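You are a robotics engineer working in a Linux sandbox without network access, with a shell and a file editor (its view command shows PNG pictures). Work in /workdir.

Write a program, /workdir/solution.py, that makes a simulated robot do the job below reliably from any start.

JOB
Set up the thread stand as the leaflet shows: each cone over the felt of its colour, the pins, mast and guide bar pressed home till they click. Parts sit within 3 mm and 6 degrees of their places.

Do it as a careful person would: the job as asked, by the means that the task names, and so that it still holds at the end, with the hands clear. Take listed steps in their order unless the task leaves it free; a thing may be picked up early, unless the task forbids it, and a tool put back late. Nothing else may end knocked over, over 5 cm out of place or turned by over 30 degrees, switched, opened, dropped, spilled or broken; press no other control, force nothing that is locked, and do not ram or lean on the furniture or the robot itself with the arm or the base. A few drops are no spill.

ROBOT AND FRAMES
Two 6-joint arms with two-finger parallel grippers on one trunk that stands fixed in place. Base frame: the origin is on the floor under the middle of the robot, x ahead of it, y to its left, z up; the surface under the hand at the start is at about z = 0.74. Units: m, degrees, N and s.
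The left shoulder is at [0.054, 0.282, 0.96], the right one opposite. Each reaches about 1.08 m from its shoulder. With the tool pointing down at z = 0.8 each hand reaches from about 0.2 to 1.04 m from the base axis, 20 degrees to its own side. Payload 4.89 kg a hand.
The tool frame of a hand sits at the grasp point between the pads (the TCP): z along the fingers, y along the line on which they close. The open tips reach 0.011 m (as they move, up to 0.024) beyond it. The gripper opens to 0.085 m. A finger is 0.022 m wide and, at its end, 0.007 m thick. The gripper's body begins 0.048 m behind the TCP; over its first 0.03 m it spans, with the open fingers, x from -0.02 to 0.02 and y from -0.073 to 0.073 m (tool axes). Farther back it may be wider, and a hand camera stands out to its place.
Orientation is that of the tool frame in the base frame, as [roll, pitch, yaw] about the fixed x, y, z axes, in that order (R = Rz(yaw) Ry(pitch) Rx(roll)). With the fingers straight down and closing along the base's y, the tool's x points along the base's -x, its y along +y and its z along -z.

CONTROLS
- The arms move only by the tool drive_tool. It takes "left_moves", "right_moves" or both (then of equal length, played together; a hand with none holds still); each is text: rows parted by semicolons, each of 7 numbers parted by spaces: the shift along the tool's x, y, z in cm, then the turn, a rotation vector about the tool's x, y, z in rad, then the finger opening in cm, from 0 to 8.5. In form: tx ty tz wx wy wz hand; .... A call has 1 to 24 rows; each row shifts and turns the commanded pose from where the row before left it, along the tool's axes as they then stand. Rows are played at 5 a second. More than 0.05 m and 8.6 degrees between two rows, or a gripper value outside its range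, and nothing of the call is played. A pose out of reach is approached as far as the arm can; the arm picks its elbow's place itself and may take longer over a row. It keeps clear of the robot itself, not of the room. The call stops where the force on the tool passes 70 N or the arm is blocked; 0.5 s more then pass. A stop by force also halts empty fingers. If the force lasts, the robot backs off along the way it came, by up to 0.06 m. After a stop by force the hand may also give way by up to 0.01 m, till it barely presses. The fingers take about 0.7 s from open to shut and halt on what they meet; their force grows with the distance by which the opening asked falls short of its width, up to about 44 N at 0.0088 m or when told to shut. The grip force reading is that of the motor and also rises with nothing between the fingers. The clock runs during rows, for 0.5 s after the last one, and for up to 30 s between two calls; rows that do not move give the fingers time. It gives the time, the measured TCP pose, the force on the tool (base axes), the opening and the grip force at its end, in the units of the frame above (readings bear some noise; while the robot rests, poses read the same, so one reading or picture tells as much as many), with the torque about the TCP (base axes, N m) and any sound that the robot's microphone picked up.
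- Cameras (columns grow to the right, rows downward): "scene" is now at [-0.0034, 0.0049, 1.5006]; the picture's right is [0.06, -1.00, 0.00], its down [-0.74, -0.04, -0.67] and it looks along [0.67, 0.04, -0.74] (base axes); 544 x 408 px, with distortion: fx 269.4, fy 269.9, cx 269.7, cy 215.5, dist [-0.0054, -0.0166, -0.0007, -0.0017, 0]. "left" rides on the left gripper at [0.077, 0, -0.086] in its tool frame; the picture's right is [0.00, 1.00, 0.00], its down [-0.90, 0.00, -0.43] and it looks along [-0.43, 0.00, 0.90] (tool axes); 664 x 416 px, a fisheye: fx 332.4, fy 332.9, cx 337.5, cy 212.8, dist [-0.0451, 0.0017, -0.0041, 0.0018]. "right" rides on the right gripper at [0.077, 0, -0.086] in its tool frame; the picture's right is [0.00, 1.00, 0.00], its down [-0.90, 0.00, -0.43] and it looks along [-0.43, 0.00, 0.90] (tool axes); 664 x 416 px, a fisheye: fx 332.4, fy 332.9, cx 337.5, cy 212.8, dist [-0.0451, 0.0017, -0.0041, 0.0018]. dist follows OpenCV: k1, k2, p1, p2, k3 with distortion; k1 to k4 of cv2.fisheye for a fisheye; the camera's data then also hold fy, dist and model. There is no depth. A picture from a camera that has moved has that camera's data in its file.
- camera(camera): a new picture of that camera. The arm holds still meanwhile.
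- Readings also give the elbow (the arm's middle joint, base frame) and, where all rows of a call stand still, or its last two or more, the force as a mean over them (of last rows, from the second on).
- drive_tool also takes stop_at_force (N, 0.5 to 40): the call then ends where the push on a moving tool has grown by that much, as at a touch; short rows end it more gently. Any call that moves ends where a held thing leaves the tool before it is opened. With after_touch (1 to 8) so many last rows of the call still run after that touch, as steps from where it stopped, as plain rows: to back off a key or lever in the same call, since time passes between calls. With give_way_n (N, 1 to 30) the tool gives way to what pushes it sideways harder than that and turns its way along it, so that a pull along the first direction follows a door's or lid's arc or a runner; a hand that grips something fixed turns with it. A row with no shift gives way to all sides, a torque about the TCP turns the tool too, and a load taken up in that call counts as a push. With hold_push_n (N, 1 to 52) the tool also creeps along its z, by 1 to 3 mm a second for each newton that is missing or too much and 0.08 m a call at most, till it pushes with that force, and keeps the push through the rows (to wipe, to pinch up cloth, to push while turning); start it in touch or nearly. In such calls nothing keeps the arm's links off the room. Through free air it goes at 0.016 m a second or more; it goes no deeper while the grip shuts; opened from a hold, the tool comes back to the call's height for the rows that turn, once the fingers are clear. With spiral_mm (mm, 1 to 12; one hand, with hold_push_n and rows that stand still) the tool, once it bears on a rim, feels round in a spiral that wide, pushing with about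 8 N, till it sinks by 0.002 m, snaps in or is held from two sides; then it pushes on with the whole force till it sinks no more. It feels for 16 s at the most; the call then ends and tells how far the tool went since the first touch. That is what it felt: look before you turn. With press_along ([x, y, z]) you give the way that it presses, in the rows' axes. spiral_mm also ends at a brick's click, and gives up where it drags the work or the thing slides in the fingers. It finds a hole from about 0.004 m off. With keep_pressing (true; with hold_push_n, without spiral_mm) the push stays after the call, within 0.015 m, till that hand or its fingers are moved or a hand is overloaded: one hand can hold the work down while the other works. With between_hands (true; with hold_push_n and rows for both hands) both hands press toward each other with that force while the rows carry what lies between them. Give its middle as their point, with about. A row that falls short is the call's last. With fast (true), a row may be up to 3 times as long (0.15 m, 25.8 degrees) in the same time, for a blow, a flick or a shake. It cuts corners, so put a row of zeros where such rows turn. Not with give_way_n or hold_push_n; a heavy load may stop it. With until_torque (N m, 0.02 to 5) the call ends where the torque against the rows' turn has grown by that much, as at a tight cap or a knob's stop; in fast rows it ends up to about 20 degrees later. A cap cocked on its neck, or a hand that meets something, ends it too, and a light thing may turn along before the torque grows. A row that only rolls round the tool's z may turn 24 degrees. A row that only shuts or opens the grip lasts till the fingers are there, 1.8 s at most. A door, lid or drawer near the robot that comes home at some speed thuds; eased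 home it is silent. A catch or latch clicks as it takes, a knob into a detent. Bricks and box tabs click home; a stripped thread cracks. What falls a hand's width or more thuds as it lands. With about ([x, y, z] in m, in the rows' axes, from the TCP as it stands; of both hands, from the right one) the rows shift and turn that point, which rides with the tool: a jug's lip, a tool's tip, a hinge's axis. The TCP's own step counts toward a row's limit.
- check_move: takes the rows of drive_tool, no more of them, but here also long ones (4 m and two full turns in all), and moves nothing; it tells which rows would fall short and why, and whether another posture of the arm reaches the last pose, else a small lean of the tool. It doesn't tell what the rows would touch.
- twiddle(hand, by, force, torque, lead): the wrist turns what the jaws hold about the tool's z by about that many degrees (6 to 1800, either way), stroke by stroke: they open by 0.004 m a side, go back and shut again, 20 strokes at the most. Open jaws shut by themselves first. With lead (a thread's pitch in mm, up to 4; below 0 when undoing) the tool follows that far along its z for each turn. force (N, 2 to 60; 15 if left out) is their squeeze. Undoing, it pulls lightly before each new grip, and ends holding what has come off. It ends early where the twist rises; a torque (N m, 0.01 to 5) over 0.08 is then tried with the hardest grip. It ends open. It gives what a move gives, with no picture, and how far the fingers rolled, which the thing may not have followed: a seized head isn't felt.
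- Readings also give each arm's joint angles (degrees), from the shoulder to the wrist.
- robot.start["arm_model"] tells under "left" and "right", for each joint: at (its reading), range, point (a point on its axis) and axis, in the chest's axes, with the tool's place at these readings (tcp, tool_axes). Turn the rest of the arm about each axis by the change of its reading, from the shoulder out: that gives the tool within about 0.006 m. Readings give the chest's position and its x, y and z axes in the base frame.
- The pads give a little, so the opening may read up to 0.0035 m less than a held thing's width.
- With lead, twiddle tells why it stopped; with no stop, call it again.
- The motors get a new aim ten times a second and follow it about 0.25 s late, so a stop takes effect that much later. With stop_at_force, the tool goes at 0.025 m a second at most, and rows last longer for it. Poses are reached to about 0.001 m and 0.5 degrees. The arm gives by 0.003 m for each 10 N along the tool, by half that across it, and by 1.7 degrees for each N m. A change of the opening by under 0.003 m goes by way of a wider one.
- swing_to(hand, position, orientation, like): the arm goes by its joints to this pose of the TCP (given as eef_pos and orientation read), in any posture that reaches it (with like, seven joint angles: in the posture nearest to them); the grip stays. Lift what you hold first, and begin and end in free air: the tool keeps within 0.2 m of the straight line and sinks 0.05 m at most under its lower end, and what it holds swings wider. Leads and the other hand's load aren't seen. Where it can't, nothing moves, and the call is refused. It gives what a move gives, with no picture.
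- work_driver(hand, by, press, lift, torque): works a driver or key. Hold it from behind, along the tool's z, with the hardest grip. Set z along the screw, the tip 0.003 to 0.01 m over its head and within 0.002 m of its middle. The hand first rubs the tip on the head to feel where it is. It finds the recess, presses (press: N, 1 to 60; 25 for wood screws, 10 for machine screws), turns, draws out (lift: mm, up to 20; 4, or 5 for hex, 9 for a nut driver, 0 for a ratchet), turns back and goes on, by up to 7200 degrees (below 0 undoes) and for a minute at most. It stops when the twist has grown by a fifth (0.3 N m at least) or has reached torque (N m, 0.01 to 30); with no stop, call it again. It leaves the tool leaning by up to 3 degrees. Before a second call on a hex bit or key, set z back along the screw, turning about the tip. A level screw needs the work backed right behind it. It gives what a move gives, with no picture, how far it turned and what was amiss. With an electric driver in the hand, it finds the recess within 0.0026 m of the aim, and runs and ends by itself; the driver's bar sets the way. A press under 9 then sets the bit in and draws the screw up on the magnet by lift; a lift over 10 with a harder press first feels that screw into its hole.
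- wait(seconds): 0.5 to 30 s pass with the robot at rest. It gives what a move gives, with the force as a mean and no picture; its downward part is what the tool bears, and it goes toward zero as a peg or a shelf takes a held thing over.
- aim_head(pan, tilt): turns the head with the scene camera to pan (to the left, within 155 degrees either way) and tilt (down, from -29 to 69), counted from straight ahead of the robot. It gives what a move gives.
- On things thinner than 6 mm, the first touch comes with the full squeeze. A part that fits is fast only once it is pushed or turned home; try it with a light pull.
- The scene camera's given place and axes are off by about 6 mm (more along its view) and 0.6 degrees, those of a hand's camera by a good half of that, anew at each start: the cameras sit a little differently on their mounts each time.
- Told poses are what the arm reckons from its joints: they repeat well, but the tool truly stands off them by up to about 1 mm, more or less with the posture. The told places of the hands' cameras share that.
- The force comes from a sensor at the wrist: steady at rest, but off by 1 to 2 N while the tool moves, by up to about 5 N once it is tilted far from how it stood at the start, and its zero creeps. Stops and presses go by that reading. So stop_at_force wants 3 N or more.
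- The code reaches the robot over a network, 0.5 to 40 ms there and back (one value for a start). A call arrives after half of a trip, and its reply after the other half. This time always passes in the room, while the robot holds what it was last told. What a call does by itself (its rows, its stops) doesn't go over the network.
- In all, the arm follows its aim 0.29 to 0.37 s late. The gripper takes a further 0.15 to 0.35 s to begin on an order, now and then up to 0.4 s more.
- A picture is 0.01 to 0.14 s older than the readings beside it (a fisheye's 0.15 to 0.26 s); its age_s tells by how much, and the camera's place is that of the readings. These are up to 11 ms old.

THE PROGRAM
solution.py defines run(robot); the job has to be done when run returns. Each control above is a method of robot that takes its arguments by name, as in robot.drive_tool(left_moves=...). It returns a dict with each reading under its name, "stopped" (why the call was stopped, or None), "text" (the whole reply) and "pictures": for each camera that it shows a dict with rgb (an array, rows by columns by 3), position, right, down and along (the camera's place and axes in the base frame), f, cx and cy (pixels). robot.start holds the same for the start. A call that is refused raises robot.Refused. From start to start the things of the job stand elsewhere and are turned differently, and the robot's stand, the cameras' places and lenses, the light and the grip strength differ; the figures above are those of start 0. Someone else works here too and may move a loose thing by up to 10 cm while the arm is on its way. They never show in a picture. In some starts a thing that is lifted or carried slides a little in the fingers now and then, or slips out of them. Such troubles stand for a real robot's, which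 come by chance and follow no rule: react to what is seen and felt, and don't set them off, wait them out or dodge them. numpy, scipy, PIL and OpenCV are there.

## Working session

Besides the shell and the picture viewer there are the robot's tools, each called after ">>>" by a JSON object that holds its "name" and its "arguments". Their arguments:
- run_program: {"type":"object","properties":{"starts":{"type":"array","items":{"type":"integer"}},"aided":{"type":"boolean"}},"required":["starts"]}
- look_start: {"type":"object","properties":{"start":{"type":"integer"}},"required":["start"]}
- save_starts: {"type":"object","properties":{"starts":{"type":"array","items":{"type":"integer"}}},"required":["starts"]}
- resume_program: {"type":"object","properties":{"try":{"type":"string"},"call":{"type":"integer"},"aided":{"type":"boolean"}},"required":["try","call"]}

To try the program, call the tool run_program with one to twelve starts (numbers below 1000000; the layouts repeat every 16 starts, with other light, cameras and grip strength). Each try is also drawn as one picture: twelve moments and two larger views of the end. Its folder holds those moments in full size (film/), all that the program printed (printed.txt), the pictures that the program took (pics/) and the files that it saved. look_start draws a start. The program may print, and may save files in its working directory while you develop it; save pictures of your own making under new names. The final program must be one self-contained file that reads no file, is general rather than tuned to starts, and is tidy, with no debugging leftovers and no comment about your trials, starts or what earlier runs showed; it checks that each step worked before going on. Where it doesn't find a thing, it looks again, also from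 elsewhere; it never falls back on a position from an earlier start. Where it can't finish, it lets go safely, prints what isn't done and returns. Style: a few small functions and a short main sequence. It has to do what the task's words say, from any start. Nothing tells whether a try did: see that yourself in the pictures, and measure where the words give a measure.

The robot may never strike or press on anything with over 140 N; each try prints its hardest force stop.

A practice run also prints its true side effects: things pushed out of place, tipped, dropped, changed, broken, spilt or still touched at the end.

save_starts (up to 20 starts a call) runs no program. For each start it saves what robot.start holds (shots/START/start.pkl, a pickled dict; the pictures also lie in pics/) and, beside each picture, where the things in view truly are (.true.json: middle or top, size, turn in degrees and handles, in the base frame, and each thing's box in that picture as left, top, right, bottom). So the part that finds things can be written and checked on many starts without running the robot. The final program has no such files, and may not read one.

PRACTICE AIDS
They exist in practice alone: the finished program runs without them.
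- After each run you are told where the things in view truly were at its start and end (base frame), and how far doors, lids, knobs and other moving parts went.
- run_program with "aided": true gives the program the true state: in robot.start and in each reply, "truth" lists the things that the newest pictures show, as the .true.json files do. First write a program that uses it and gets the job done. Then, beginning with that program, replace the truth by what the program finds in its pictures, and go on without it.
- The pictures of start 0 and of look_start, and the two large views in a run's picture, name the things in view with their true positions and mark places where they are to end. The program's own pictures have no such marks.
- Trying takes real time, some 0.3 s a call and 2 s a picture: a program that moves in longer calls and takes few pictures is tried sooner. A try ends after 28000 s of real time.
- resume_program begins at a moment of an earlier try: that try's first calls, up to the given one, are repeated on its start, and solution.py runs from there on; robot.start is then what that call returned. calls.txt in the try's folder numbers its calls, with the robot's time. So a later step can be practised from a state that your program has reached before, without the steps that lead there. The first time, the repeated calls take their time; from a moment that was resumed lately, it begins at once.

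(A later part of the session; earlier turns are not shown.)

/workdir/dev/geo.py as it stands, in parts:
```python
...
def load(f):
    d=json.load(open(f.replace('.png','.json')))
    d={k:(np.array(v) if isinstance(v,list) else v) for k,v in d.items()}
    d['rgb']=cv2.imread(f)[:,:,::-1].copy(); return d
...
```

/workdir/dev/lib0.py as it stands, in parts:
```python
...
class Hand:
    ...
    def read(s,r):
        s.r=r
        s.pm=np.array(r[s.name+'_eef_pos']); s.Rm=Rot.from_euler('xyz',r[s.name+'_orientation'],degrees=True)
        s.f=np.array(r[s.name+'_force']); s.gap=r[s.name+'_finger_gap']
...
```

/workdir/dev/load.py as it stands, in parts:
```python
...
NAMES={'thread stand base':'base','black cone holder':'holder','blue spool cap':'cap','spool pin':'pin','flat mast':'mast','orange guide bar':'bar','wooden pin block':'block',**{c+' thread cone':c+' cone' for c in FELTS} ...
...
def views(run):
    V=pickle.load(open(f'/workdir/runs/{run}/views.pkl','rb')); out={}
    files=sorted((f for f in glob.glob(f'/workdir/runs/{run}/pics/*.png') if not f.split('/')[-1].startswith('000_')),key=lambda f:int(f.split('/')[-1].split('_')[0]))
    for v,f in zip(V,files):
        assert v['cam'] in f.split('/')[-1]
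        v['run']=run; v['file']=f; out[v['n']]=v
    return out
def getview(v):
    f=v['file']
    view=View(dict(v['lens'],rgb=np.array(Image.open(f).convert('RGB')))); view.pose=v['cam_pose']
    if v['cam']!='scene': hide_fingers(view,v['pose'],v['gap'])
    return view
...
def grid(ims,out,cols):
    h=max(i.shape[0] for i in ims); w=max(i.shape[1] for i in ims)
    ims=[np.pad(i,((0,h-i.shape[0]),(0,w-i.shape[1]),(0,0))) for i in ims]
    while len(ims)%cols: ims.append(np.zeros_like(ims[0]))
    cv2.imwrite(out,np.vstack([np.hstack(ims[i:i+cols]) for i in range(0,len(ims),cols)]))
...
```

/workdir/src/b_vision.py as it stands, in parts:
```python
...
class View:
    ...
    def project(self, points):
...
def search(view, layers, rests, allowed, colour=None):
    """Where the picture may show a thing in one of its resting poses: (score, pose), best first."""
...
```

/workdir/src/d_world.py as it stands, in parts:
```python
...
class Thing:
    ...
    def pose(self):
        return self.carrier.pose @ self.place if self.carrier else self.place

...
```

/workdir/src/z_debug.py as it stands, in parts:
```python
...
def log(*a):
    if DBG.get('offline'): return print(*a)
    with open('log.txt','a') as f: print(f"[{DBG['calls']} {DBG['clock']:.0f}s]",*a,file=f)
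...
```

>>> {"name": "run_program", "arguments": {"starts": [0,1,2,3,4,5,6,7], "aided": true}}

```text
start 0: the program ran to its end; ended at 264 s after 151 calls; force stops 0; side effects: none; picture: runs/007_start0/film.png
truly, at the start (base frame, m): thread stand base middle [0.695, 0.058, 0.749], turned -89.0 degrees; black cone holder middle [0.826, 0.428, 0.757], turned -139.0 degrees; yellow thread cone middle [0.86, -0.289, 0.774], turned -164.0 degrees; blue spool cap middle [0.69, -0.341, 0.747], turned 16.0 degrees; black cone holder middle [0.565, 0.278, 0.757], turned -143.0 degrees; green thread cone middle [0.454, -0.112, 0.774], turned 33.0 degrees; blue spool cap middle [0.794, -0.134, 0.747], turned 12.0 degrees; black cone holder middle [0.599, 0.426, 0.757], turned -102.0 degrees; red thread cone middle [0.538, 0.09, 0.774], turned 180.0 degrees; blue spool cap middle [0.789, -0.317, 0.747], turned -66.0 degrees; spool pin middle [0.666, 0.308, 0.804], turned -104.0 degrees; spool pin middle [0.719, 0.294, 0.804], turned -104.0 degrees; spool pin middle [0.772, 0.281, 0.804], turned -104.0 degrees; flat mast middle [0.835, 0.264, 0.832], turned -104.0 degrees; orange guide bar middle [0.833, 0.015, 0.748], turned -119.0 degrees; wooden pin block middle [0.753, 0.286, 0.752], turned -104.0 degrees
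truly, at the end (base frame, m): thread stand base middle [0.695, 0.058, 0.749], turned -89.0 degrees; black cone holder middle [0.832, 0.391, 0.755], turned 175.0 degrees; yellow thread cone middle [0.86, -0.289, 0.774], turned -164.0 degrees; blue spool cap middle [0.69, -0.341, 0.747], turned 16.0 degrees; black cone holder middle [0.68, 0.058, 0.778], turned -161.0 degrees; green thread cone middle [0.454, -0.112, 0.774], turned 33.0 degrees; blue spool cap middle [0.794, -0.134, 0.747], turned 12.0 degrees; black cone holder middle [0.679, 0.146, 0.778], turned -143.0 degrees; red thread cone middle [0.538, 0.09, 0.774], turned 180.0 degrees; blue spool cap middle [0.789, -0.317, 0.747], turned -66.0 degrees; spool pin middle [0.68, 0.146, 0.799], turned -105.0 degrees; spool pin middle [0.68, 0.059, 0.799], turned -104.0 degrees; spool pin middle [0.682, -0.03, 0.799], turned -88.0 degrees; flat mast middle [0.835, 0.264, 0.832], turned -104.0 degrees; orange guide bar middle [0.833, 0.015, 0.748], turned -119.0 degrees
holder: the holder slipped out of the fingers
not done: holder

start 1: the program ran to its end; ended at 468 s after 286 calls; force stops 0; side effects: none; picture: runs/007_start1/film.png
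truly, at the start (base frame, m): thread stand base middle [0.648, 0.089, 0.749], turned 24.0 degrees; black cone holder middle [0.551, 0.247, 0.757], turned 124.0 degrees; yellow thread cone middle [0.946, -0.047, 0.774], turned 36.0 degrees; blue spool cap middle [1.044, -0.192, 0.747], turned -74.0 degrees; black cone holder middle [0.672, 0.457, 0.757], turned -12.0 degrees; green thread cone middle [0.688, -0.274, 0.774], turned 101.0 degrees; blue spool cap middle [0.866, 0.015, 0.747], turned 45.0 degrees; black cone holder middle [0.844, 0.432, 0.757], turned -120.0 degrees; red thread cone middle [0.643, -0.129, 0.774], turned 33.0 degrees; blue spool cap middle [0.865, -0.179, 0.747], turned 152.0 degrees; spool pin middle [0.735, 0.314, 0.804], turned -82.0 degrees; spool pin middle [0.79, 0.321, 0.804], turned -82.0 degrees; spool pin middle [0.844, 0.329, 0.804], turned -82.0 degrees; flat mast middle [0.909, 0.338, 0.832], turned -82.0 degrees; orange guide bar middle [0.929, 0.116, 0.748], turned -147.0 degrees; wooden pin block middle [0.825, 0.326, 0.752], turned -82.0 degrees
truly, at the end (base frame, m): thread stand base middle [0.648, 0.089, 0.749], turned 24.0 degrees; black cone holder middle [0.654, 0.077, 0.778], turned 102.0 degrees; yellow thread cone middle [0.573, 0.04, 0.798], turned 105.0 degrees; blue spool cap middle [0.734, 0.113, 0.839], turned 25.0 degrees; black cone holder middle [0.574, 0.04, 0.778], turned -60.0 degrees; green thread cone middle [0.653, 0.076, 0.798], turned 170.0 degrees; blue spool cap middle [0.574, 0.041, 0.839], turned 7.0 degrees; black cone holder middle [0.734, 0.113, 0.778], turned -156.0 degrees; red thread cone middle [0.733, 0.113, 0.798], turned 42.0 degrees; blue spool cap middle [0.654, 0.076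, 0.839], turned -87.0 degrees; spool pin middle [0.734, 0.113, 0.799], turned -157.0 degrees; flat mast middle [0.909, 0.337, 0.832], turned -82.0 degrees; orange guide bar middle [0.929, 0.116, 0.748], turned -147.0 degrees
mast: the fingers did not get the mast
mast: the fingers did not get the mast
mast: the fingers did not get the mast
mast: the fingers did not get the mast
not done: mast

start 2: the program ran to its end; ended at 466 s after 281 calls; force stops 0; side effects: none; picture: runs/007_start2/film.png
truly, at the start (base frame, m): thread stand base middle [0.59, 0.031, 0.749], turned -3.0 degrees; black cone holder middle [0.737, 0.312, 0.757], turned 69.0 degrees; yellow thread cone middle [0.884, -0.138, 0.774], turned -88.0 degrees; blue spool cap middle [0.798, -0.097, 0.747], turned 36.0 degrees; black cone holder middle [0.52, 0.321, 0.757], turned 82.0 degrees; green thread cone middle [0.602, -0.136, 0.774], turned -177.0 degrees; blue spool cap middle [0.779, -0.317, 0.747], turned 100.0 degrees; black cone holder middle [0.841, 0.43, 0.757], turned 151.0 degrees; red thread cone middle [0.801, 0.066, 0.774], turned -128.0 degrees; blue spool cap middle [0.663, -0.142, 0.747], turned -176.0 degrees; spool pin middle [0.56, 0.168, 0.804], turned -86.0 degrees; spool pin middle [0.615, 0.172, 0.804], turned -86.0 degrees; spool pin middle [0.67, 0.175, 0.804], turned -86.0 degrees; flat mast middle [0.734, 0.179, 0.832], turned -86.0 degrees; orange guide bar middle [0.948, 0.169, 0.748], turned -105.0 degrees; wooden pin block middle [0.65, 0.174, 0.752], turned -86.0 degrees
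truly, at the end (base frame, m): thread stand base middle [0.59, 0.031, 0.749], turned -3.0 degrees; black cone holder middle [0.589, 0.017, 0.778], turned 21.0 degrees; yellow thread cone middle [0.5, 0.021, 0.798], turned -61.0 degrees; blue spool cap middle [0.501, 0.021, 0.839], turned 109.0 degrees; black cone holder middle [0.501, 0.021, 0.778], turned 34.0 degrees; green thread cone middle [0.589, 0.016, 0.798], turned -150.0 degrees; blue spool cap middle [0.589, 0.017, 0.839], turned -172.0 degrees; black cone holder middle [0.677, 0.013, 0.778], turned 88.0 degrees; red thread cone middle [0.678, 0.013, 0.798], turned -101.0 degrees; blue spool cap middle [0.677, 0.013, 0.839], turned -104.0 degrees; spool pin middle [0.501, 0.021, 0.798], turned -168.0 degrees; spool pin middle [0.589, 0.017, 0.798], turned -32.0 degrees; spool pin middle [0.677, 0.013, 0.799], turned 177.0 degrees; flat mast middle [0.734, 0.181, 0.832], turned -86.0 degrees; orange guide bar middle [0.948, 0.169, 0.748], turned -105.0 degrees
mast: the fingers did not get the mast
mast: the fingers did not get the mast
mast: the fingers did not get the mast
mast: the fingers did not get the mast
not done: mast

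start 3: the program ran to its end; ended at 511 s after 301 calls; force stops 0; side effects: none; picture: runs/007_start3/film.png
truly, at the start (base frame, m): thread stand base middle [0.732, 0.013, 0.749], turned -86.0 degrees; black cone holder middle [0.764, 0.45, 0.757], turned -150.0 degrees; yellow thread cone middle [0.757, -0.189, 0.774], turned 177.0 degrees; blue spool cap middle [0.86, -0.305, 0.747], turned -172.0 degrees; black cone holder middle [0.457, 0.263, 0.757], turned 31.0 degrees; green thread cone middle [0.474, -0.107, 0.774], turned 22.0 degrees; blue spool cap middle [0.657, -0.274, 0.747], turned -95.0 degrees; black cone holder middle [0.556, 0.205, 0.757], turned -107.0 degrees; red thread cone middle [0.613, 0.115, 0.774], turned 81.0 degrees; blue spool cap middle [0.898, 0.024, 0.747], turned 169.0 degrees; spool pin middle [0.677, 0.323, 0.804], turned -111.0 degrees; spool pin middle [0.728, 0.304, 0.804], turned -111.0 degrees; spool pin middle [0.78, 0.284, 0.804], turned -111.0 degrees; flat mast middle [0.84, 0.262, 0.832], turned -111.0 degrees; orange guide bar middle [0.611, -0.074, 0.748], turned 82.0 degrees; wooden pin block middle [0.761, 0.291, 0.752], turned -111.0 degrees
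truly, at the end (base frame, m): thread stand base middle [0.732, 0.013, 0.749], turned -86.0 degrees; black cone holder middle [0.725, -0.076, 0.778], turned 169.0 degrees; yellow thread cone middle [0.711, 0.099, 0.798], turned -164.0 degrees; blue spool cap middle [0.725, -0.076, 0.839], turned -167.0 degrees; black cone holder middle [0.712, 0.099, 0.778], turned 18.0 degrees; green thread cone middle [0.718, 0.013, 0.798], turned 41.0 degrees; blue spool cap middle [0.712, 0.099, 0.839], turned -91.0 degrees; black cone holder middle [0.718, 0.012, 0.778], turned -122.0 degrees; red thread cone middle [0.724, -0.075, 0.798], turned 70.0 degrees; blue spool cap middle [0.719, 0.012, 0.839], turned -171.0 degrees; spool pin middle [0.712, 0.1, 0.798], turned -115.0 degrees; spool pin middle [0.718, 0.012, 0.799], turned -115.0 degrees; spool pin middle [0.725, -0.076, 0.799], turned -86.0 degrees; flat mast middle [0.841, 0.263, 0.832], turned -111.0 degrees; orange guide bar middle [0.611, -0.074, 0.748], turned 82.0 degrees
holder: the holder slipped out of the fingers
mast: the fingers did not get the mast
mast: the fingers did not get the mast
mast: the fingers did not get the mast
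mast: the fingers did not get the mast
not done: mast

start 4: the program ran to its end; ended at 496 s after 295 calls; force stops 0; side effects: none; picture: runs/007_start4/film.png
truly, at the start (base frame, m): thread stand base middle [0.665, -0.085, 0.749], turned 162.0 degrees; black cone holder middle [0.73, 0.073, 0.757], turned -66.0 degrees; yellow thread cone middle [0.813, 0.143, 0.774], turned 164.0 degrees; blue spool cap middle [0.93, -0.224, 0.747], turned 152.0 degrees; black cone holder middle [0.781, 0.353, 0.757], turned -166.0 degrees; green thread cone middle [0.883, -0.102, 0.774], turned -59.0 degrees; blue spool cap middle [0.845, -0.317, 0.747], turned 73.0 degrees; black cone holder middle [0.969, 0.175, 0.757], turned 175.0 degrees; red thread cone middle [0.716, -0.338, 0.774], turned -99.0 degrees; blue spool cap middle [0.693, -0.224, 0.747], turned 135.0 degrees; spool pin middle [0.687, 0.254, 0.804], turned -101.0 degrees; spool pin middle [0.741, 0.244, 0.804], turned -101.0 degrees; spool pin middle [0.795, 0.233, 0.804], turned -101.0 degrees; flat mast middle [0.859, 0.221, 0.832], turned -101.0 degrees; orange guide bar middle [0.885, 0.066, 0.748], turned -87.0 degrees
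truly, at the end (base frame, m): thread stand base middle [0.665, -0.085, 0.749], turned 162.0 degrees; black cone holder middle [0.669, -0.071, 0.778], turned -69.0 degrees; yellow thread cone middle [0.753, -0.098, 0.798], turned 40.0 degrees; blue spool cap middle [0.585, -0.045, 0.839], turned -134.0 degrees; black cone holder middle [0.753, -0.099, 0.778], turned 133.0 degrees; green thread cone middle [0.669, -0.073, 0.798], turned -32.0 degrees; blue spool cap middle [0.669, -0.072, 0.839], turned 144.0 degrees; black cone holder middle [0.585, -0.045, 0.778], turned 67.0 degrees; red thread cone middle [0.585, -0.046, 0.798], turned -56.0 degrees; blue spool cap middle [0.752, -0.099, 0.839], turned -152.0 degrees; spool pin middle [0.753, -0.098, 0.798], turned 147.0 degrees; spool pin middle [0.669, -0.072, 0.798], turned 164.0 degrees; flat mast middle [0.858, 0.218, 0.832], turned -101.0 degrees; orange guide bar middle [0.885, 0.066, 0.748], turned -87.0 degrees
mast: the fingers did not get the mast
mast: the fingers did not get the mast
mast: the fingers did not get the mast
mast: the fingers did not get the mast
not done: mast

start 5: the program ran to its end; ended at 480 s after 288 calls; force stops 0; side effects: none; picture: runs/007_start5/film.png
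truly, at the start (base frame, m): thread stand base middle [0.46, 0.03, 0.749], turned 84.0 degrees; black cone holder middle [0.448, 0.221, 0.757], turned 96.0 degrees; yellow thread cone middle [0.636, -0.047, 0.774], turned 76.0 degrees; blue spool cap middle [0.664, 0.108, 0.747], turned -122.0 degrees; black cone holder middle [0.743, 0.119, 0.757], turned -98.0 degrees; green thread cone middle [0.769, -0.239, 0.774], turned -22.0 degrees; blue spool cap middle [0.833, -0.068, 0.747], turned 1.0 degrees; black cone holder middle [0.563, 0.348, 0.757], turned -22.0 degrees; red thread cone middle [0.452, -0.234, 0.774], turned 113.0 degrees; blue spool cap middle [0.81, -0.164, 0.747], turned 177.0 degrees; spool pin middle [0.584, 0.215, 0.804], turned -95.0 degrees; spool pin middle [0.638, 0.21, 0.804], turned -95.0 degrees; spool pin middle [0.693, 0.206, 0.804], turned -95.0 degrees; flat mast middle [0.758, 0.2, 0.832], turned -95.0 degrees; orange guide bar middle [0.717, 0.321, 0.748], turned 158.0 degrees; wooden pin block middle [0.673, 0.207, 0.752], turned -95.0 degrees
truly, at the end (base frame, m): thread stand base middle [0.46, 0.031, 0.749], turned 84.0 degrees; black cone holder middle [0.473, 0.029, 0.778], turned 93.0 degrees; yellow thread cone middle [0.465, -0.057, 0.798], turned 70.0 degrees; blue spool cap middle [0.474, 0.029, 0.839], turned -115.0 degrees; green thread cone middle [0.473, 0.03, 0.798], turned 2.0 degrees; blue spool cap middle [0.483, 0.117, 0.839], turned -21.0 degrees; black cone holder middle [0.465, -0.058, 0.778], turned -58.0 degrees; red thread cone middle [0.482, 0.116, 0.798], turned 122.0 degrees; blue spool cap middle [0.465, -0.058, 0.839], turned 154.0 degrees; spool pin middle [0.464, -0.058, 0.798], turned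 -96.0 degrees; spool pin middle [0.474, 0.029, 0.799], turned -97.0 degrees; spool pin middle [0.483, 0.117, 0.798], turned -96.0 degrees; flat mast middle [0.422, 0.035, 0.827], turned -96.0 degrees; orange guide bar middle [0.422, 0.035, 0.904], turned 84.0 degrees

start 6: the program ran to its end; ended at 334 s after 171 calls; force stops 0; side effects: none; picture: runs/007_start6/film.png
truly, at the start (base frame, m): thread stand base middle [0.68, 0.128, 0.749], turned -87.0 degrees; black cone holder middle [0.526, 0.143, 0.757], turned -36.0 degrees; yellow thread cone middle [0.949, -0.167, 0.774], turned 126.0 degrees; blue spool cap middle [0.875, -0.043, 0.747], turned -176.0 degrees; black cone holder middle [0.419, 0.266, 0.757], turned 62.0 degrees; green thread cone middle [0.792, -0.122, 0.774], turned -105.0 degrees; blue spool cap middle [0.639, -0.068, 0.747], turned -29.0 degrees; black cone holder middle [0.567, 0.34, 0.757], turned 84.0 degrees; red thread cone middle [0.478, -0.001, 0.774], turned 62.0 degrees; blue spool cap middle [0.671, -0.165, 0.747], turned -104.0 degrees; spool pin middle [0.655, 0.321, 0.804], turned -80.0 degrees; spool pin middle [0.709, 0.33, 0.804], turned -80.0 degrees; spool pin middle [0.763, 0.339, 0.804], turned -80.0 degrees; flat mast middle [0.827, 0.35, 0.832], turned -80.0 degrees; orange guide bar middle [0.813, 0.073, 0.748], turned 80.0 degrees; wooden pin block middle [0.743, 0.336, 0.752], turned -80.0 degrees
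truly, at the end (base frame, m): thread stand base middle [0.68, 0.127, 0.749], turned -87.0 degrees; black cone holder middle [0.67, 0.039, 0.778], turned -48.0 degrees; yellow thread cone middle [0.742, -0.048, 0.761], turned 118.0 degrees; blue spool cap middle [0.875, -0.043, 0.747], turned -176.0 degrees; black cone holder middle [0.661, 0.215, 0.778], turned 35.0 degrees; green thread cone middle [0.792, -0.122, 0.774], turned -105.0 degrees; blue spool cap middle [0.639, -0.068, 0.747], turned -29.0 degrees; black cone holder middle [0.666, 0.127, 0.778], turned 48.0 degrees; red thread cone middle [0.478, -0.001, 0.774], turned 62.0 degrees; blue spool cap middle [0.671, -0.165, 0.747], turned -104.0 degrees; spool pin middle [0.661, 0.214, 0.799], turned -88.0 degrees; spool pin middle [0.666, 0.127, 0.799], turned -88.0 degrees; spool pin middle [0.671, 0.039, 0.798], turned -87.0 degrees; flat mast middle [0.827, 0.349, 0.832], turned -80.0 degrees; orange guide bar middle [0.816, 0.074, 0.748], turned 79.0 degrees
yellow cone: the yellow cone slipped out of the fingers
not done: yellow cone

start 7: the program ran to its end; ended at 464 s after 279 calls; force stops 0; side effects: none; picture: runs/007_start7/film.png
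truly, at the start (base frame, m): thread stand base middle [0.565, 0.025, 0.749], turned 151.0 degrees; black cone holder middle [0.854, 0.368, 0.757], turned -113.0 degrees; yellow thread cone middle [0.684, -0.31, 0.774], turned 47.0 degrees; blue spool cap middle [0.722, -0.217, 0.747], turned 0.0 degrees; black cone holder middle [0.747, 0.3, 0.757], turned -170.0 degrees; green thread cone middle [0.787, -0.113, 0.774], turned 91.0 degrees; blue spool cap middle [0.911, -0.143, 0.747], turned -108.0 degrees; black cone holder middle [1.044, 0.221, 0.757], turned 154.0 degrees; red thread cone middle [0.602, -0.189, 0.774], turned 149.0 degrees; blue spool cap middle [0.884, -0.063, 0.747], turned 140.0 degrees; spool pin middle [0.643, 0.21, 0.804], turned -88.0 degrees; spool pin middle [0.698, 0.212, 0.804], turned -88.0 degrees; spool pin middle [0.753, 0.214, 0.804], turned -88.0 degrees; flat mast middle [0.818, 0.216, 0.832], turned -88.0 degrees; orange guide bar middle [0.797, 0.057, 0.748], turned 86.0 degrees; wooden pin block middle [0.733, 0.213, 0.752], turned -88.0 degrees
truly, at the end (base frame, m): thread stand base middle [0.565, 0.025, 0.749], turned 151.0 degrees; black cone holder middle [0.572, 0.037, 0.778], turned -141.0 degrees; yellow thread cone middle [0.65, -0.005, 0.798], turned 78.0 degrees; blue spool cap middle [0.649, -0.005, 0.839], turned 61.0 degrees; black cone holder middle [0.649, -0.005, 0.778], turned 162.0 degrees; green thread cone middle [0.572, 0.037, 0.798], turned 108.0 degrees; blue spool cap middle [0.572, 0.037, 0.839], turned -61.0 degrees; black cone holder middle [0.495, 0.079, 0.778], turned -129.0 degrees; red thread cone middle [0.495, 0.08, 0.798], turned 165.0 degrees; blue spool cap middle [0.495,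 0.08, 0.839], turned -174.0 degrees; spool pin middle [0.649, -0.005, 0.798], turned -61.0 degrees; spool pin middle [0.495, 0.08, 0.798], turned -28.0 degrees; flat mast middle [0.818, 0.216, 0.832], turned -87.0 degrees; orange guide bar middle [0.797, 0.057, 0.748], turned 86.0 degrees
mast: the fingers did not get the mast
mast: the fingers did not get the mast
mast: the fingers did not get the mast
mast: the fingers did not get the mast
not done: mast
```

```bash
cd /workdir; for d in runs/007_start*; do echo == $d $(stat -c %y $d/solution.py $d/log.txt | cut -c12-19); grep -E "TROUBLE|FALL|unseen|left the tool" $d/log.txt | cut -c1-260; done
```

```text
== runs/007_start0 12:14:00 12:20:04
[134 234s]   drive left [0.79  0.313 0.935] gap 0.0 heard thud | stopped in row 9 (left hand): the held thing left the tool; the commanded pose is now the measured one 
[134 234s] TROUBLE holder the holder slipped out of the fingers
[140 243s] FALL holder hand at [0.791  0.3144 0.9346] [{'name': 'black cone holder', 'centre': [0.832, 0.391, 0.755], 'size': [0.048, 0.048, 0.034], 'yaw': 175.0, 'tilt': 112, 'foot_top_z': [0.72, 0.791]}]
== runs/007_start1 12:13:25 12:25:03
[260 432s] TROUBLE mast the fingers did not get the mast
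[268 442s] TROUBLE mast the fingers did not get the mast
[276 453s] TROUBLE mast the fingers did not get the mast
[284 463s] TROUBLE mast the fingers did not get the mast
== runs/007_start2 12:13:59 12:25:15
[255 430s] TROUBLE mast the fingers did not get the mast
[263 441s] TROUBLE mast the fingers did not get the mast
[271 452s] TROUBLE mast the fingers did not get the mast
[279 462s] TROUBLE mast the fingers did not get the mast
== runs/007_start3 12:13:55 12:26:16
[117 211s]   drive left [0.584 0.173 0.934] gap 0.0 heard None | stopped in row 7 (left hand): the held thing left the tool; the commanded pose is now the measured one 
[117 211s] TROUBLE holder the holder slipped out of the fingers
[123 220s] FALL holder hand at [0.5829 0.1747 0.9348] [{'name': 'black cone holder', 'centre': [0.556, 0.207, 0.757], 'size': [0.048, 0.048, 0.034], 'yaw': -107.0, 'tilt': 0, 'foot_top_z': [0.74, 0.774]}]
[275 475s] TROUBLE mast the fingers did not get the mast
[283 485s] TROUBLE mast the fingers did not get the mast
[291 496s] TROUBLE mast the fingers did not get the mast
[299 506s] TROUBLE mast the fingers did not get the mast
== runs/007_start4 12:13:24 12:25:43
[269 460s] TROUBLE mast the fingers did not get the mast
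[277 470s] TROUBLE mast the fingers did not get the mast
[285 481s] TROUBLE mast the fingers did not get the mast
[293 491s] TROUBLE mast the fingers did not get the mast
== runs/007_start5 12:13:56 12:26:13
== runs/007_start6 12:13:25 12:21:34
[154 303s]   drive right [0.719 0.072 0.956] gap 0.0 heard thud | stopped in row 15 (right hand): the held thing left the tool; the commanded pose is now the measured one 
[154 303s] TROUBLE yellow cone the yellow cone slipped out of the fingers
[160 313s] FALL yellow cone hand at [0.7201 0.0705 0.9572] [{'name': 'yellow thread cone', 'centre': [0.742, -0.048, 0.761], 'size': [0.051, 0.051, 0.068], 'yaw': 118.0, 'tilt': 94, 'foot_top_z': [0.726, 0.797]}]
== runs/007_start7 12:13:25 12:24:55
[253 430s] TROUBLE mast the fingers did not get the mast
[261 440s] TROUBLE mast the fingers did not get the mast
[269 450s] TROUBLE mast the fingers did not get the mast
[277 460s] TROUBLE mast the fingers did not get the mast
```

```bash
cd /workdir && grep -h -E "shut mast|plan mast" runs/007_start*/log.txt | cut -c1-100 | awk 'NR%8<3' | head -14; grep -E "mast|bar" runs/007_start5/log.txt | grep -v -E "survey|truth" | cut -c1-200; echo; for d in runs/007_start*; do grep -E "in hand" $d/log.txt | sed -E 's/.*in hand //; s/F \[[^]]*\] //' | awk -v d=${d: -1} '{print d,$0}' | grep -E " pin " | cut -c1-150; grep -c lowered $d/log.txt | tr '\n' ' '; grep -c "in hand" $d/log.txt; done
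```

```text
[251 412s] plan mast: left cost 1.5 lean 0 tip 0 roll -4
[258 429s] shut mast gap 0.0165 F [-0.4 -0.3  0.5] 
[282 461s] shut mast gap 0.0165 F [-0.4 -0.3  0.7] 
[246 411s] plan mast: left cost 1.7 lean 0 tip 0 roll -13
[253 428s] shut mast gap 0.0164 F [0.  0.1 0.5] 
[277 460s] shut mast gap 0.0164 F [-0.1 -0.6  0.2] 
[266 456s] plan mast: left cost 1.4 lean 0 tip 0 roll 20
[273 473s] shut mast gap 0.0164 F [-0.1 -0.5  0.8] 
[297 504s] shut mast gap 0.0164 F [-0.1 -0.6  0.7] 
[260 441s] plan mast: left cost 1.7 lean 0 tip 0 roll 6
[267 457s] shut mast gap 0.0163 F [ 0.1 -0.4  0.4] 
[291 489s] shut mast gap 0.0163 F [-0.3 -0.6  0.3] 
[251 420s] plan mast: left cost 1.2 lean 0 tip 0 roll -3
[258 435s] shut mast gap 0.0158 F [-0.1 -0.2  0. ] 
[251 420s] plan mast: left cost 1.2 lean 0 tip 0 roll -3
[255 430s] measured mast 1.00 [0.7592 0.198  0.752 ] -94.3 err [ 1.3 -1.   0.5] yaw 0.7 tilt 0
[258 435s] shut mast gap 0.0158 F [-0.1 -0.2  0. ] 
[263 443s] in hand 1.00 mast gap 0.0158 F [-0.1  0.1 -1. ] shift [ 0.  -0.  -0.2] rot [ 0.   0.3 -0. ] err(tool) [-2.3 -0.7  0.5] prior err [-1.8 -0.7  0.7] tilt 0 vs 0.4 
[265 446s] lowered mast gap 0.0158 F [ 1.9 -0.1 -1.7] off [ 0.2  0.2 -0.5] snap
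[269 449s] seated mast 0.97 [0.4235 0.034  0.746 ] 84.6 err [ 1.6 -1.  -0.5] yaw 0.6 tilt 0
[269 449s] plan bar: left cost 1.8 lean 0 tip 0 roll 27
[272 455s] measured (0.43) bar 0.76 [0.7176 0.3203 0.7406] 158.1 err [ 0.6 -0.7  0.6] yaw 0.1 tilt 0
[275 462s] shut bar gap 0.0182 F [0.2 0.3 0. ] snap
[280 470s] in hand 0.93 bar gap 0.0182 F [ 0.2  0.2 -0.3] shift [-0.1  1.  -0.4] rot [ 0.  -0.4 -0.4] err(tool) [-1.   1.6 -1.2] prior err [-1.   0.6 -0.8] tilt 0 vs 0.6 snap
[282 473s] lowered bar gap 0.0182 F [ 0.  -0.1  0.3] off [-0.1 -0.6  1.2] snap
[286 476s] seated bar 0.94 [0.4232 0.0338 0.8969] 84.5 err [ 1.2 -1.2  0.9] yaw 0.5 tilt 0

0 0.96 pin gap 0.0077 shift [-0.5 -0.4 -0.1] rot [ 0. -0. -0.] err(tool) [-1.8 -0.4 -0.1] prior err [-1.3 -0.   0. ] tilt 0 vs 0.2 
0 0.98 pin gap 0.0077 shift [-1.  -0.9 -0. ] rot [ 0. -0.  0.] err(tool) [-2.4 -1.4  0.1] prior err [-1.4 -0.6  0.1] tilt 0 vs 0.2 snap
0 0.81 pin gap 0.008 shift [-0.4 -0.9  0. ] rot [0.  0.1 0. ] err(tool) [-1.6 -0.5  0.2] prior err [-1.1  0.4  0.2] tilt 0 vs 0.2 snap
5 5
1 0.81 pin gap 0.0081 shift [-1.5 -1.3 -0. ] rot [ 0. -0. -0.] err(tool) [-1.7 -1.9  0. ] prior err [-0.3 -0.7  0. ] tilt 0 vs 0.1 
1 0.86 pin gap 0.0081 shift [-2.6 -0.6 -0.1] rot [ 0.  -0.1 -0. ] err(tool) [-2.2 -1.8 -0. ] prior err [ 0.3 -1.2  0. ] tilt 0 vs 0.2 snap
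1 0.94 pin gap 0.0081 shift [-1.4 -1.4 -0. ] rot [ 0. -0. -0.] err(tool) [-1.9 -1.5 -0.5] prior err [-0.5 -0.2 -0.5] tilt 0 vs 0.2 snap
12 12
2 0.87 pin gap 0.0076 shift [1.3 0.8 0.1] rot [-0.   0.1  0. ] err(tool) [0.5 0.5 0.5] prior err [-0.6 -0.3  0.3] tilt 0 vs 0.2 
2 0.93 pin gap 0.008 shift [-0.6 -0.8  0. ] rot [ 0. -0.  0.] err(tool) [-1.5  0.6  0.4] prior err [-0.9  1.5  0.4] tilt 0 vs 0.4 
2 0.98 pin gap 0.008 shift [ 1.5 -0.5  0.1] rot [ 0.   0.1 -0. ] err(tool) [ 0.5  0.2 -0.3] prior err [-0.9  0.7 -0.4] tilt 0 vs 0.1 snap
12 12
3 1.00 pin gap 0.0082 shift [-0.1  0.8  0. ] rot [-0.  0.  0.] err(tool) [-0.6  0.9  0.3] prior err [-0.4  0.1  0.2] tilt 0 vs 0.2 
3 0.98 pin gap 0.0082 shift [-0.2  1.   0. ] rot [-0.  0.  0.] err(tool) [-0.9  1.2  0.4] prior err [-0.7  0.2  0.4] tilt 0 vs 0.0 snap
3 0.92 pin gap 0.0082 shift [-0.8  1.4  0. ] rot [-0. -0. -0.] err(tool) [-0.8  1.6 -0.1] prior err [-0.1  0.3 -0.1] tilt 0 vs 0.1 snap
12 12
4 1.00 pin gap 0.0076 shift [-0.9  1.4  0.1] rot [-0. -0.  0.] err(tool) [-2.6  0.5 -0.1] prior err [-1.7 -0.8 -0.2] tilt 1 vs 0.4 
4 1.00 pin gap 0.008 shift [-1.7  0.6  0. ] rot [-0. -0.  0.] err(tool) [-2.6  0.9 -0.2] prior err [-0.9  0.3 -0.2] tilt 0 vs 0.1 snap
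4 1.00 pin gap 0.008 shift [-0.7  0.7  0.1] rot [-0. -0.  0.] err(tool) [-2.2  1.3  0.3] prior err [-1.5  0.6  0.2] tilt 0 vs 0.0 snap
17 12
5 0.95 pin gap 0.0079 shift [ 0.4 -0.5  0.1] rot [ 0.  0. -0.] err(tool) [-1.8 -0.6  0.1] prior err [-2.2 -0.1 -0. ] tilt 0 vs 0.4 
5 1.00 pin gap 0.0079 shift [-0.5 -0.4  0. ] rot [0. 0. 0.] err(tool) [-1.9 -0.2  0.3] prior err [-1.4  0.1  0.3] tilt 0 vs 0.3 snap
5 0.98 pin gap 0.0079 shift [ 0.  -1.5  0.1] rot [ 0.  0. -0.] err(tool) [-1.9 -0.6 -0.6] prior err [-1.9  0.9 -0.7] tilt 0 vs 0.0 snap
14 14
6 1.00 pin gap 0.008 shift [-1.  -1.1  0.1] rot [ 0. -0.  0.] err(tool) [-0.3 -1.   0.2] prior err [0.7 0.  0.1] tilt 0 vs 0.3 
6 0.98 pin gap 0.008 shift [-0.5 -0.5  0. ] rot [ 0.  0. -0.] err(tool) [-0.2 -0.9 -0.2] prior err [ 0.3 -0.4 -0.2] tilt 0 vs 0.1 snap
6 1.00 pin gap 0.008 shift [ 0.2 -1.   0. ] rot [0. 0. 0.] err(tool) [-0.8 -1.3  0.3] prior err [-0.9 -0.3  0.3] tilt 0 vs 0.4 snap
6 6
7 0.93 pin gap 0.008 shift [-0.4  0.1  0.1] rot [-0.  0. -0.] err(tool) [-0.6  0.1 -0.4] prior err [-0.2 -0.  -0.5] tilt 0 vs 0.1 
7 0.92 pin gap 0.0077 shift [ 0.8 -1.   0.1] rot [ 0.   0.1 -0. ] err(tool) [-1.4 -1.6 -0.2] prior err [-2.1 -0.5 -0.3] tilt 0 vs 0.2 
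7 0.96 pin gap 0.008 shift [ 0.9 -0.6  0.1] rot [0.  0.1 0. ] err(tool) [-0.7 -1.1  0.6] prior err [-1.5 -0.5  0.5] tilt 0 vs 0.3 snap
12 12
```

```bash
cd /workdir && cat > dev/slides.py <<'E'
import sys,glob,re,numpy as np
for d in sorted(glob.glob(f'/workdir/runs/{sys.argv[1]}_start*')):
    L=open(d+'/log.txt').read().splitlines(); shut=None
    for i,l in enumerate(L):
        if '] shut' in l: shut=float(re.search(r'gap ([\d.]+)',l)[1])
        if 'in hand' in l:
            g=float(re.search(r'gap ([\d.]+)',l)[1]); sh=float(re.search(r'in hand ([\d.]+)',l)[1])
            m=re.search(r'prior err \[([^\]]*)\] tilt (\d+)',l)
            sft=np.array(re.search(r'shift \[([^\]]*)\]',l)[1].split(),float)
            if sh<0.7 or abs(g-shut)>0.0003 or np.abs(sft).max()>3 or m and (np.abs(np.array(m[1].split(),float)).max()>2.8 or int(m[2])>1): print(d[-7:],shut,re.sub(r'F \[[^]]*\] ','',l)[:190])
E
python3 dev/slides.py 007; grep -B3 -A3 -E "lowered" runs/007_start4/log.txt | grep -E "lowered" | cut -c1-100; grep -h "measured" runs/007_start*/log.txt | awk '{for(i=1;i<=NF;i++) if($i=="err"){print $0}}' | python3 -c "
import sys,re
for l in sys.stdin:
    s=float(re.search(r'(pin|mast|holder|cone|cap|bar) ([\d.]+)',l)[2]); e=[float(x) for x in re.search(r'err \[([^\]]*)\]',l)[1].split()]
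    if s<0.7 or max(map(abs,e))>3: print(l[:130].strip())
"; grep -h -o "'flat mast', 'centre': [^}]*" runs/00*/log.txt | head -2; python3 -c "
import json,glob
T=json.load(open(glob.glob('/workdir/shots/0/pics/*scene.true.json')[0]))
T=T if isinstance(T,list) else T.get('things',T)
for o in T: print(o['name'],o['size'])" | sort -u
```

```text
_start2 0.0428 [153 272s] in hand 0.91 yellow cone gap 0.0424 shift [-0.4  0.6  0.1] rot [ 0.  -0.2  0. ] err(tool) [-1.   1.1  0.2] prior err [-0.7  0.5  0.2] tilt 0 vs 0.5 snap
_start2 0.0404 [187 323s] in hand 0.63 red cone gap 0.0376 shift [ 2.7  1.  11.6] rot [-0.   0.1  0. ] err(tool) [ 0.8  1.2 -3.1] prior err [ -1.9   0.2 -14.7] tilt 4 vs 0.3 
_start3 0.0238 [135 237s] in hand 0.94 holder gap 0.023 shift [0.2 1.6 0.8] rot [-0.  -0.3 -0. ] err(tool) [ 1.   1.1 -0.5] prior err [ 0.8 -0.5 -1.3] tilt 0 vs 0.1 snap
_start3 0.023 [152 264s] in hand 0.93 holder gap 0.0226 shift [0.3 0.7 0.2] rot [-0. -0.  0.] err(tool) [-0.2  0.7  0.5] prior err [-0.5  0.   0.3] tilt 0 vs 0.1 
_start3 0.0406 [188 332s] in hand 0.90 green cone gap 0.0374 shift [ 0.   1.1 13. ] rot [-0.  -0.8 -0. ] err(tool) [ 1.2  1.2 -1.1] prior err [  0.7   0.1 -14.1] tilt 0 vs 0.7 
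_start4 0.042 [164 294s] in hand 0.83 yellow cone gap 0.0416 shift [-2.6 -0.1  0.1] rot [-0.  -0.1 -0. ] err(tool) [-2.9  0.2  0.7] prior err [-0.4  0.4  0.5] tilt 0 vs 0.4 
[47 101s] lowered pin gap 0.0076 F [ 0.5 -1.6 -3.6] off [-0.2 -0.7  5.5] 
[65 129s] lowered pin gap 0.008 F [ 0.  -0.7  1.1] off [-0.2  0.2 11.4] 
[67 131s] lowered pin gap 0.008 F [0.3 0.  0.5] off [ 2.  -0.3 11.3] 
[69 133s] lowered pin gap 0.008 F [ 0.1 -0.2  1.2] off [ 0.8  1.1 11.4] 
[71 136s] lowered pin gap 0.008 F [ 0.7 -0.3  1.2] off [-1.   1.  11.4] 
[73 138s] lowered pin gap 0.008 F [ 0.4 -0.4  0.4] off [-1.5 -0.1 11.4] 
[75 140s] lowered pin gap 0.008 F [ 0.4 -1.  -2.9] off [-0.5 -0.7  6.3] 
[93 167s] lowered pin gap 0.008 F [-0.7 -0.5 -2.6] off [-0.3 -0.5  5.9] 
[111 199s] lowered holder gap 0.0228 F [ 0.9 -0.1  1.4] off [ 0.4 -0.3  0.1] 
[130 233s] lowered holder gap 0.0236 F [0.1 0.1 0.9] off [ 0.5  0.6 -0.2] 
[149 269s] lowered holder gap 0.0217 F [-0.9 -0.4  1.2] off [ 0.3 -0.2  0.1] 
[166 300s] lowered yellow cone gap 0.0416 F [0.4 0.2 1.1] off [ 0.5  0.6 -0.3] 
[188 338s] lowered green cone gap 0.042 F [0.2 0.4 0. ] off [ 0.7  0.  -0.6] 
[205 364s] lowered red cone gap 0.0431 F [0.3 0.2 1.4] off [0.3 0.  0.1] 
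[222 388s] lowered cap gap 0.0181 F [0.  1.2 1.5] off [ 0.   0.6 -0.3] 
[239 412s] lowered cap gap 0.0173 F [-0.4  0.7  0.4] off [0.2 0.2 0.3] 
[256 438s] lowered cap gap 0.0173 F [0.3 1.  0.7] off [0.3 0.  0.4] 
black cone holder [0.048, 0.048, 0.034]
blue spool cap [0.032, 0.032, 0.014]
flat mast [0.022, 0.014, 0.161]
green thread cone [0.051, 0.051, 0.068]
orange guide bar [0.2, 0.018, 0.016]
red thread cone [0.051, 0.051, 0.068]
spool pin [0.022, 0.022, 0.105]
thread stand base [0.27, 0.112, 0.018]
wooden pin block [0.05, 0.24, 0.024]
yellow thread cone [0.051, 0.051, 0.068]
```

```bash
cd /workdir && cat > /tmp/t.py <<'E'
exec(open('/workdir/dev/load.py').read())
ims=[]
for run in ('005_start2','007_start0','007_start6'):
  V=views(run)
  for n,v in V.items():
    for o in v['truth']:
      if o['tilt']>45 and NAMES.get(o['name']) not in ('pin','mast'):
        view=getview(v); p=view.project(o['centre']); d=np.linalg.norm(view.pose[:3,3]-o['centre'])
        if (v['cam']=='scene' or d<0.5) and 10<p[0]<650 and 10<p[1]<400:
            r=int((0.11 if 'bar' in o['name'] else 0.06)/d*view.lens['f']); im=np.pad(view.lens['rgb'][:,:,::-1],((300,300),(300,300),(0,0)))
            x,y=np.int32(p)+300
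            c=cv2.resize(im[y-r:y+r,x-r:x+r],(280,280),interpolation=cv2.INTER_CUBIC); cv2.putText(c,f"{run[-1]} {n} {v['cam']} {o['name'][-4:]}",(3,14),0,.5,(0,255,255))
            if v['cam']!='scene' or (run,o['name']) not in globals().setdefault('seen',set()): ims.append(c)
            if v['cam']=='scene': seen.add((run,o['name']))
print(len(ims))
grid(ims[:15],'/tmp/a.png',5)
E
python3 /tmp/t.py
```

```text
14
```

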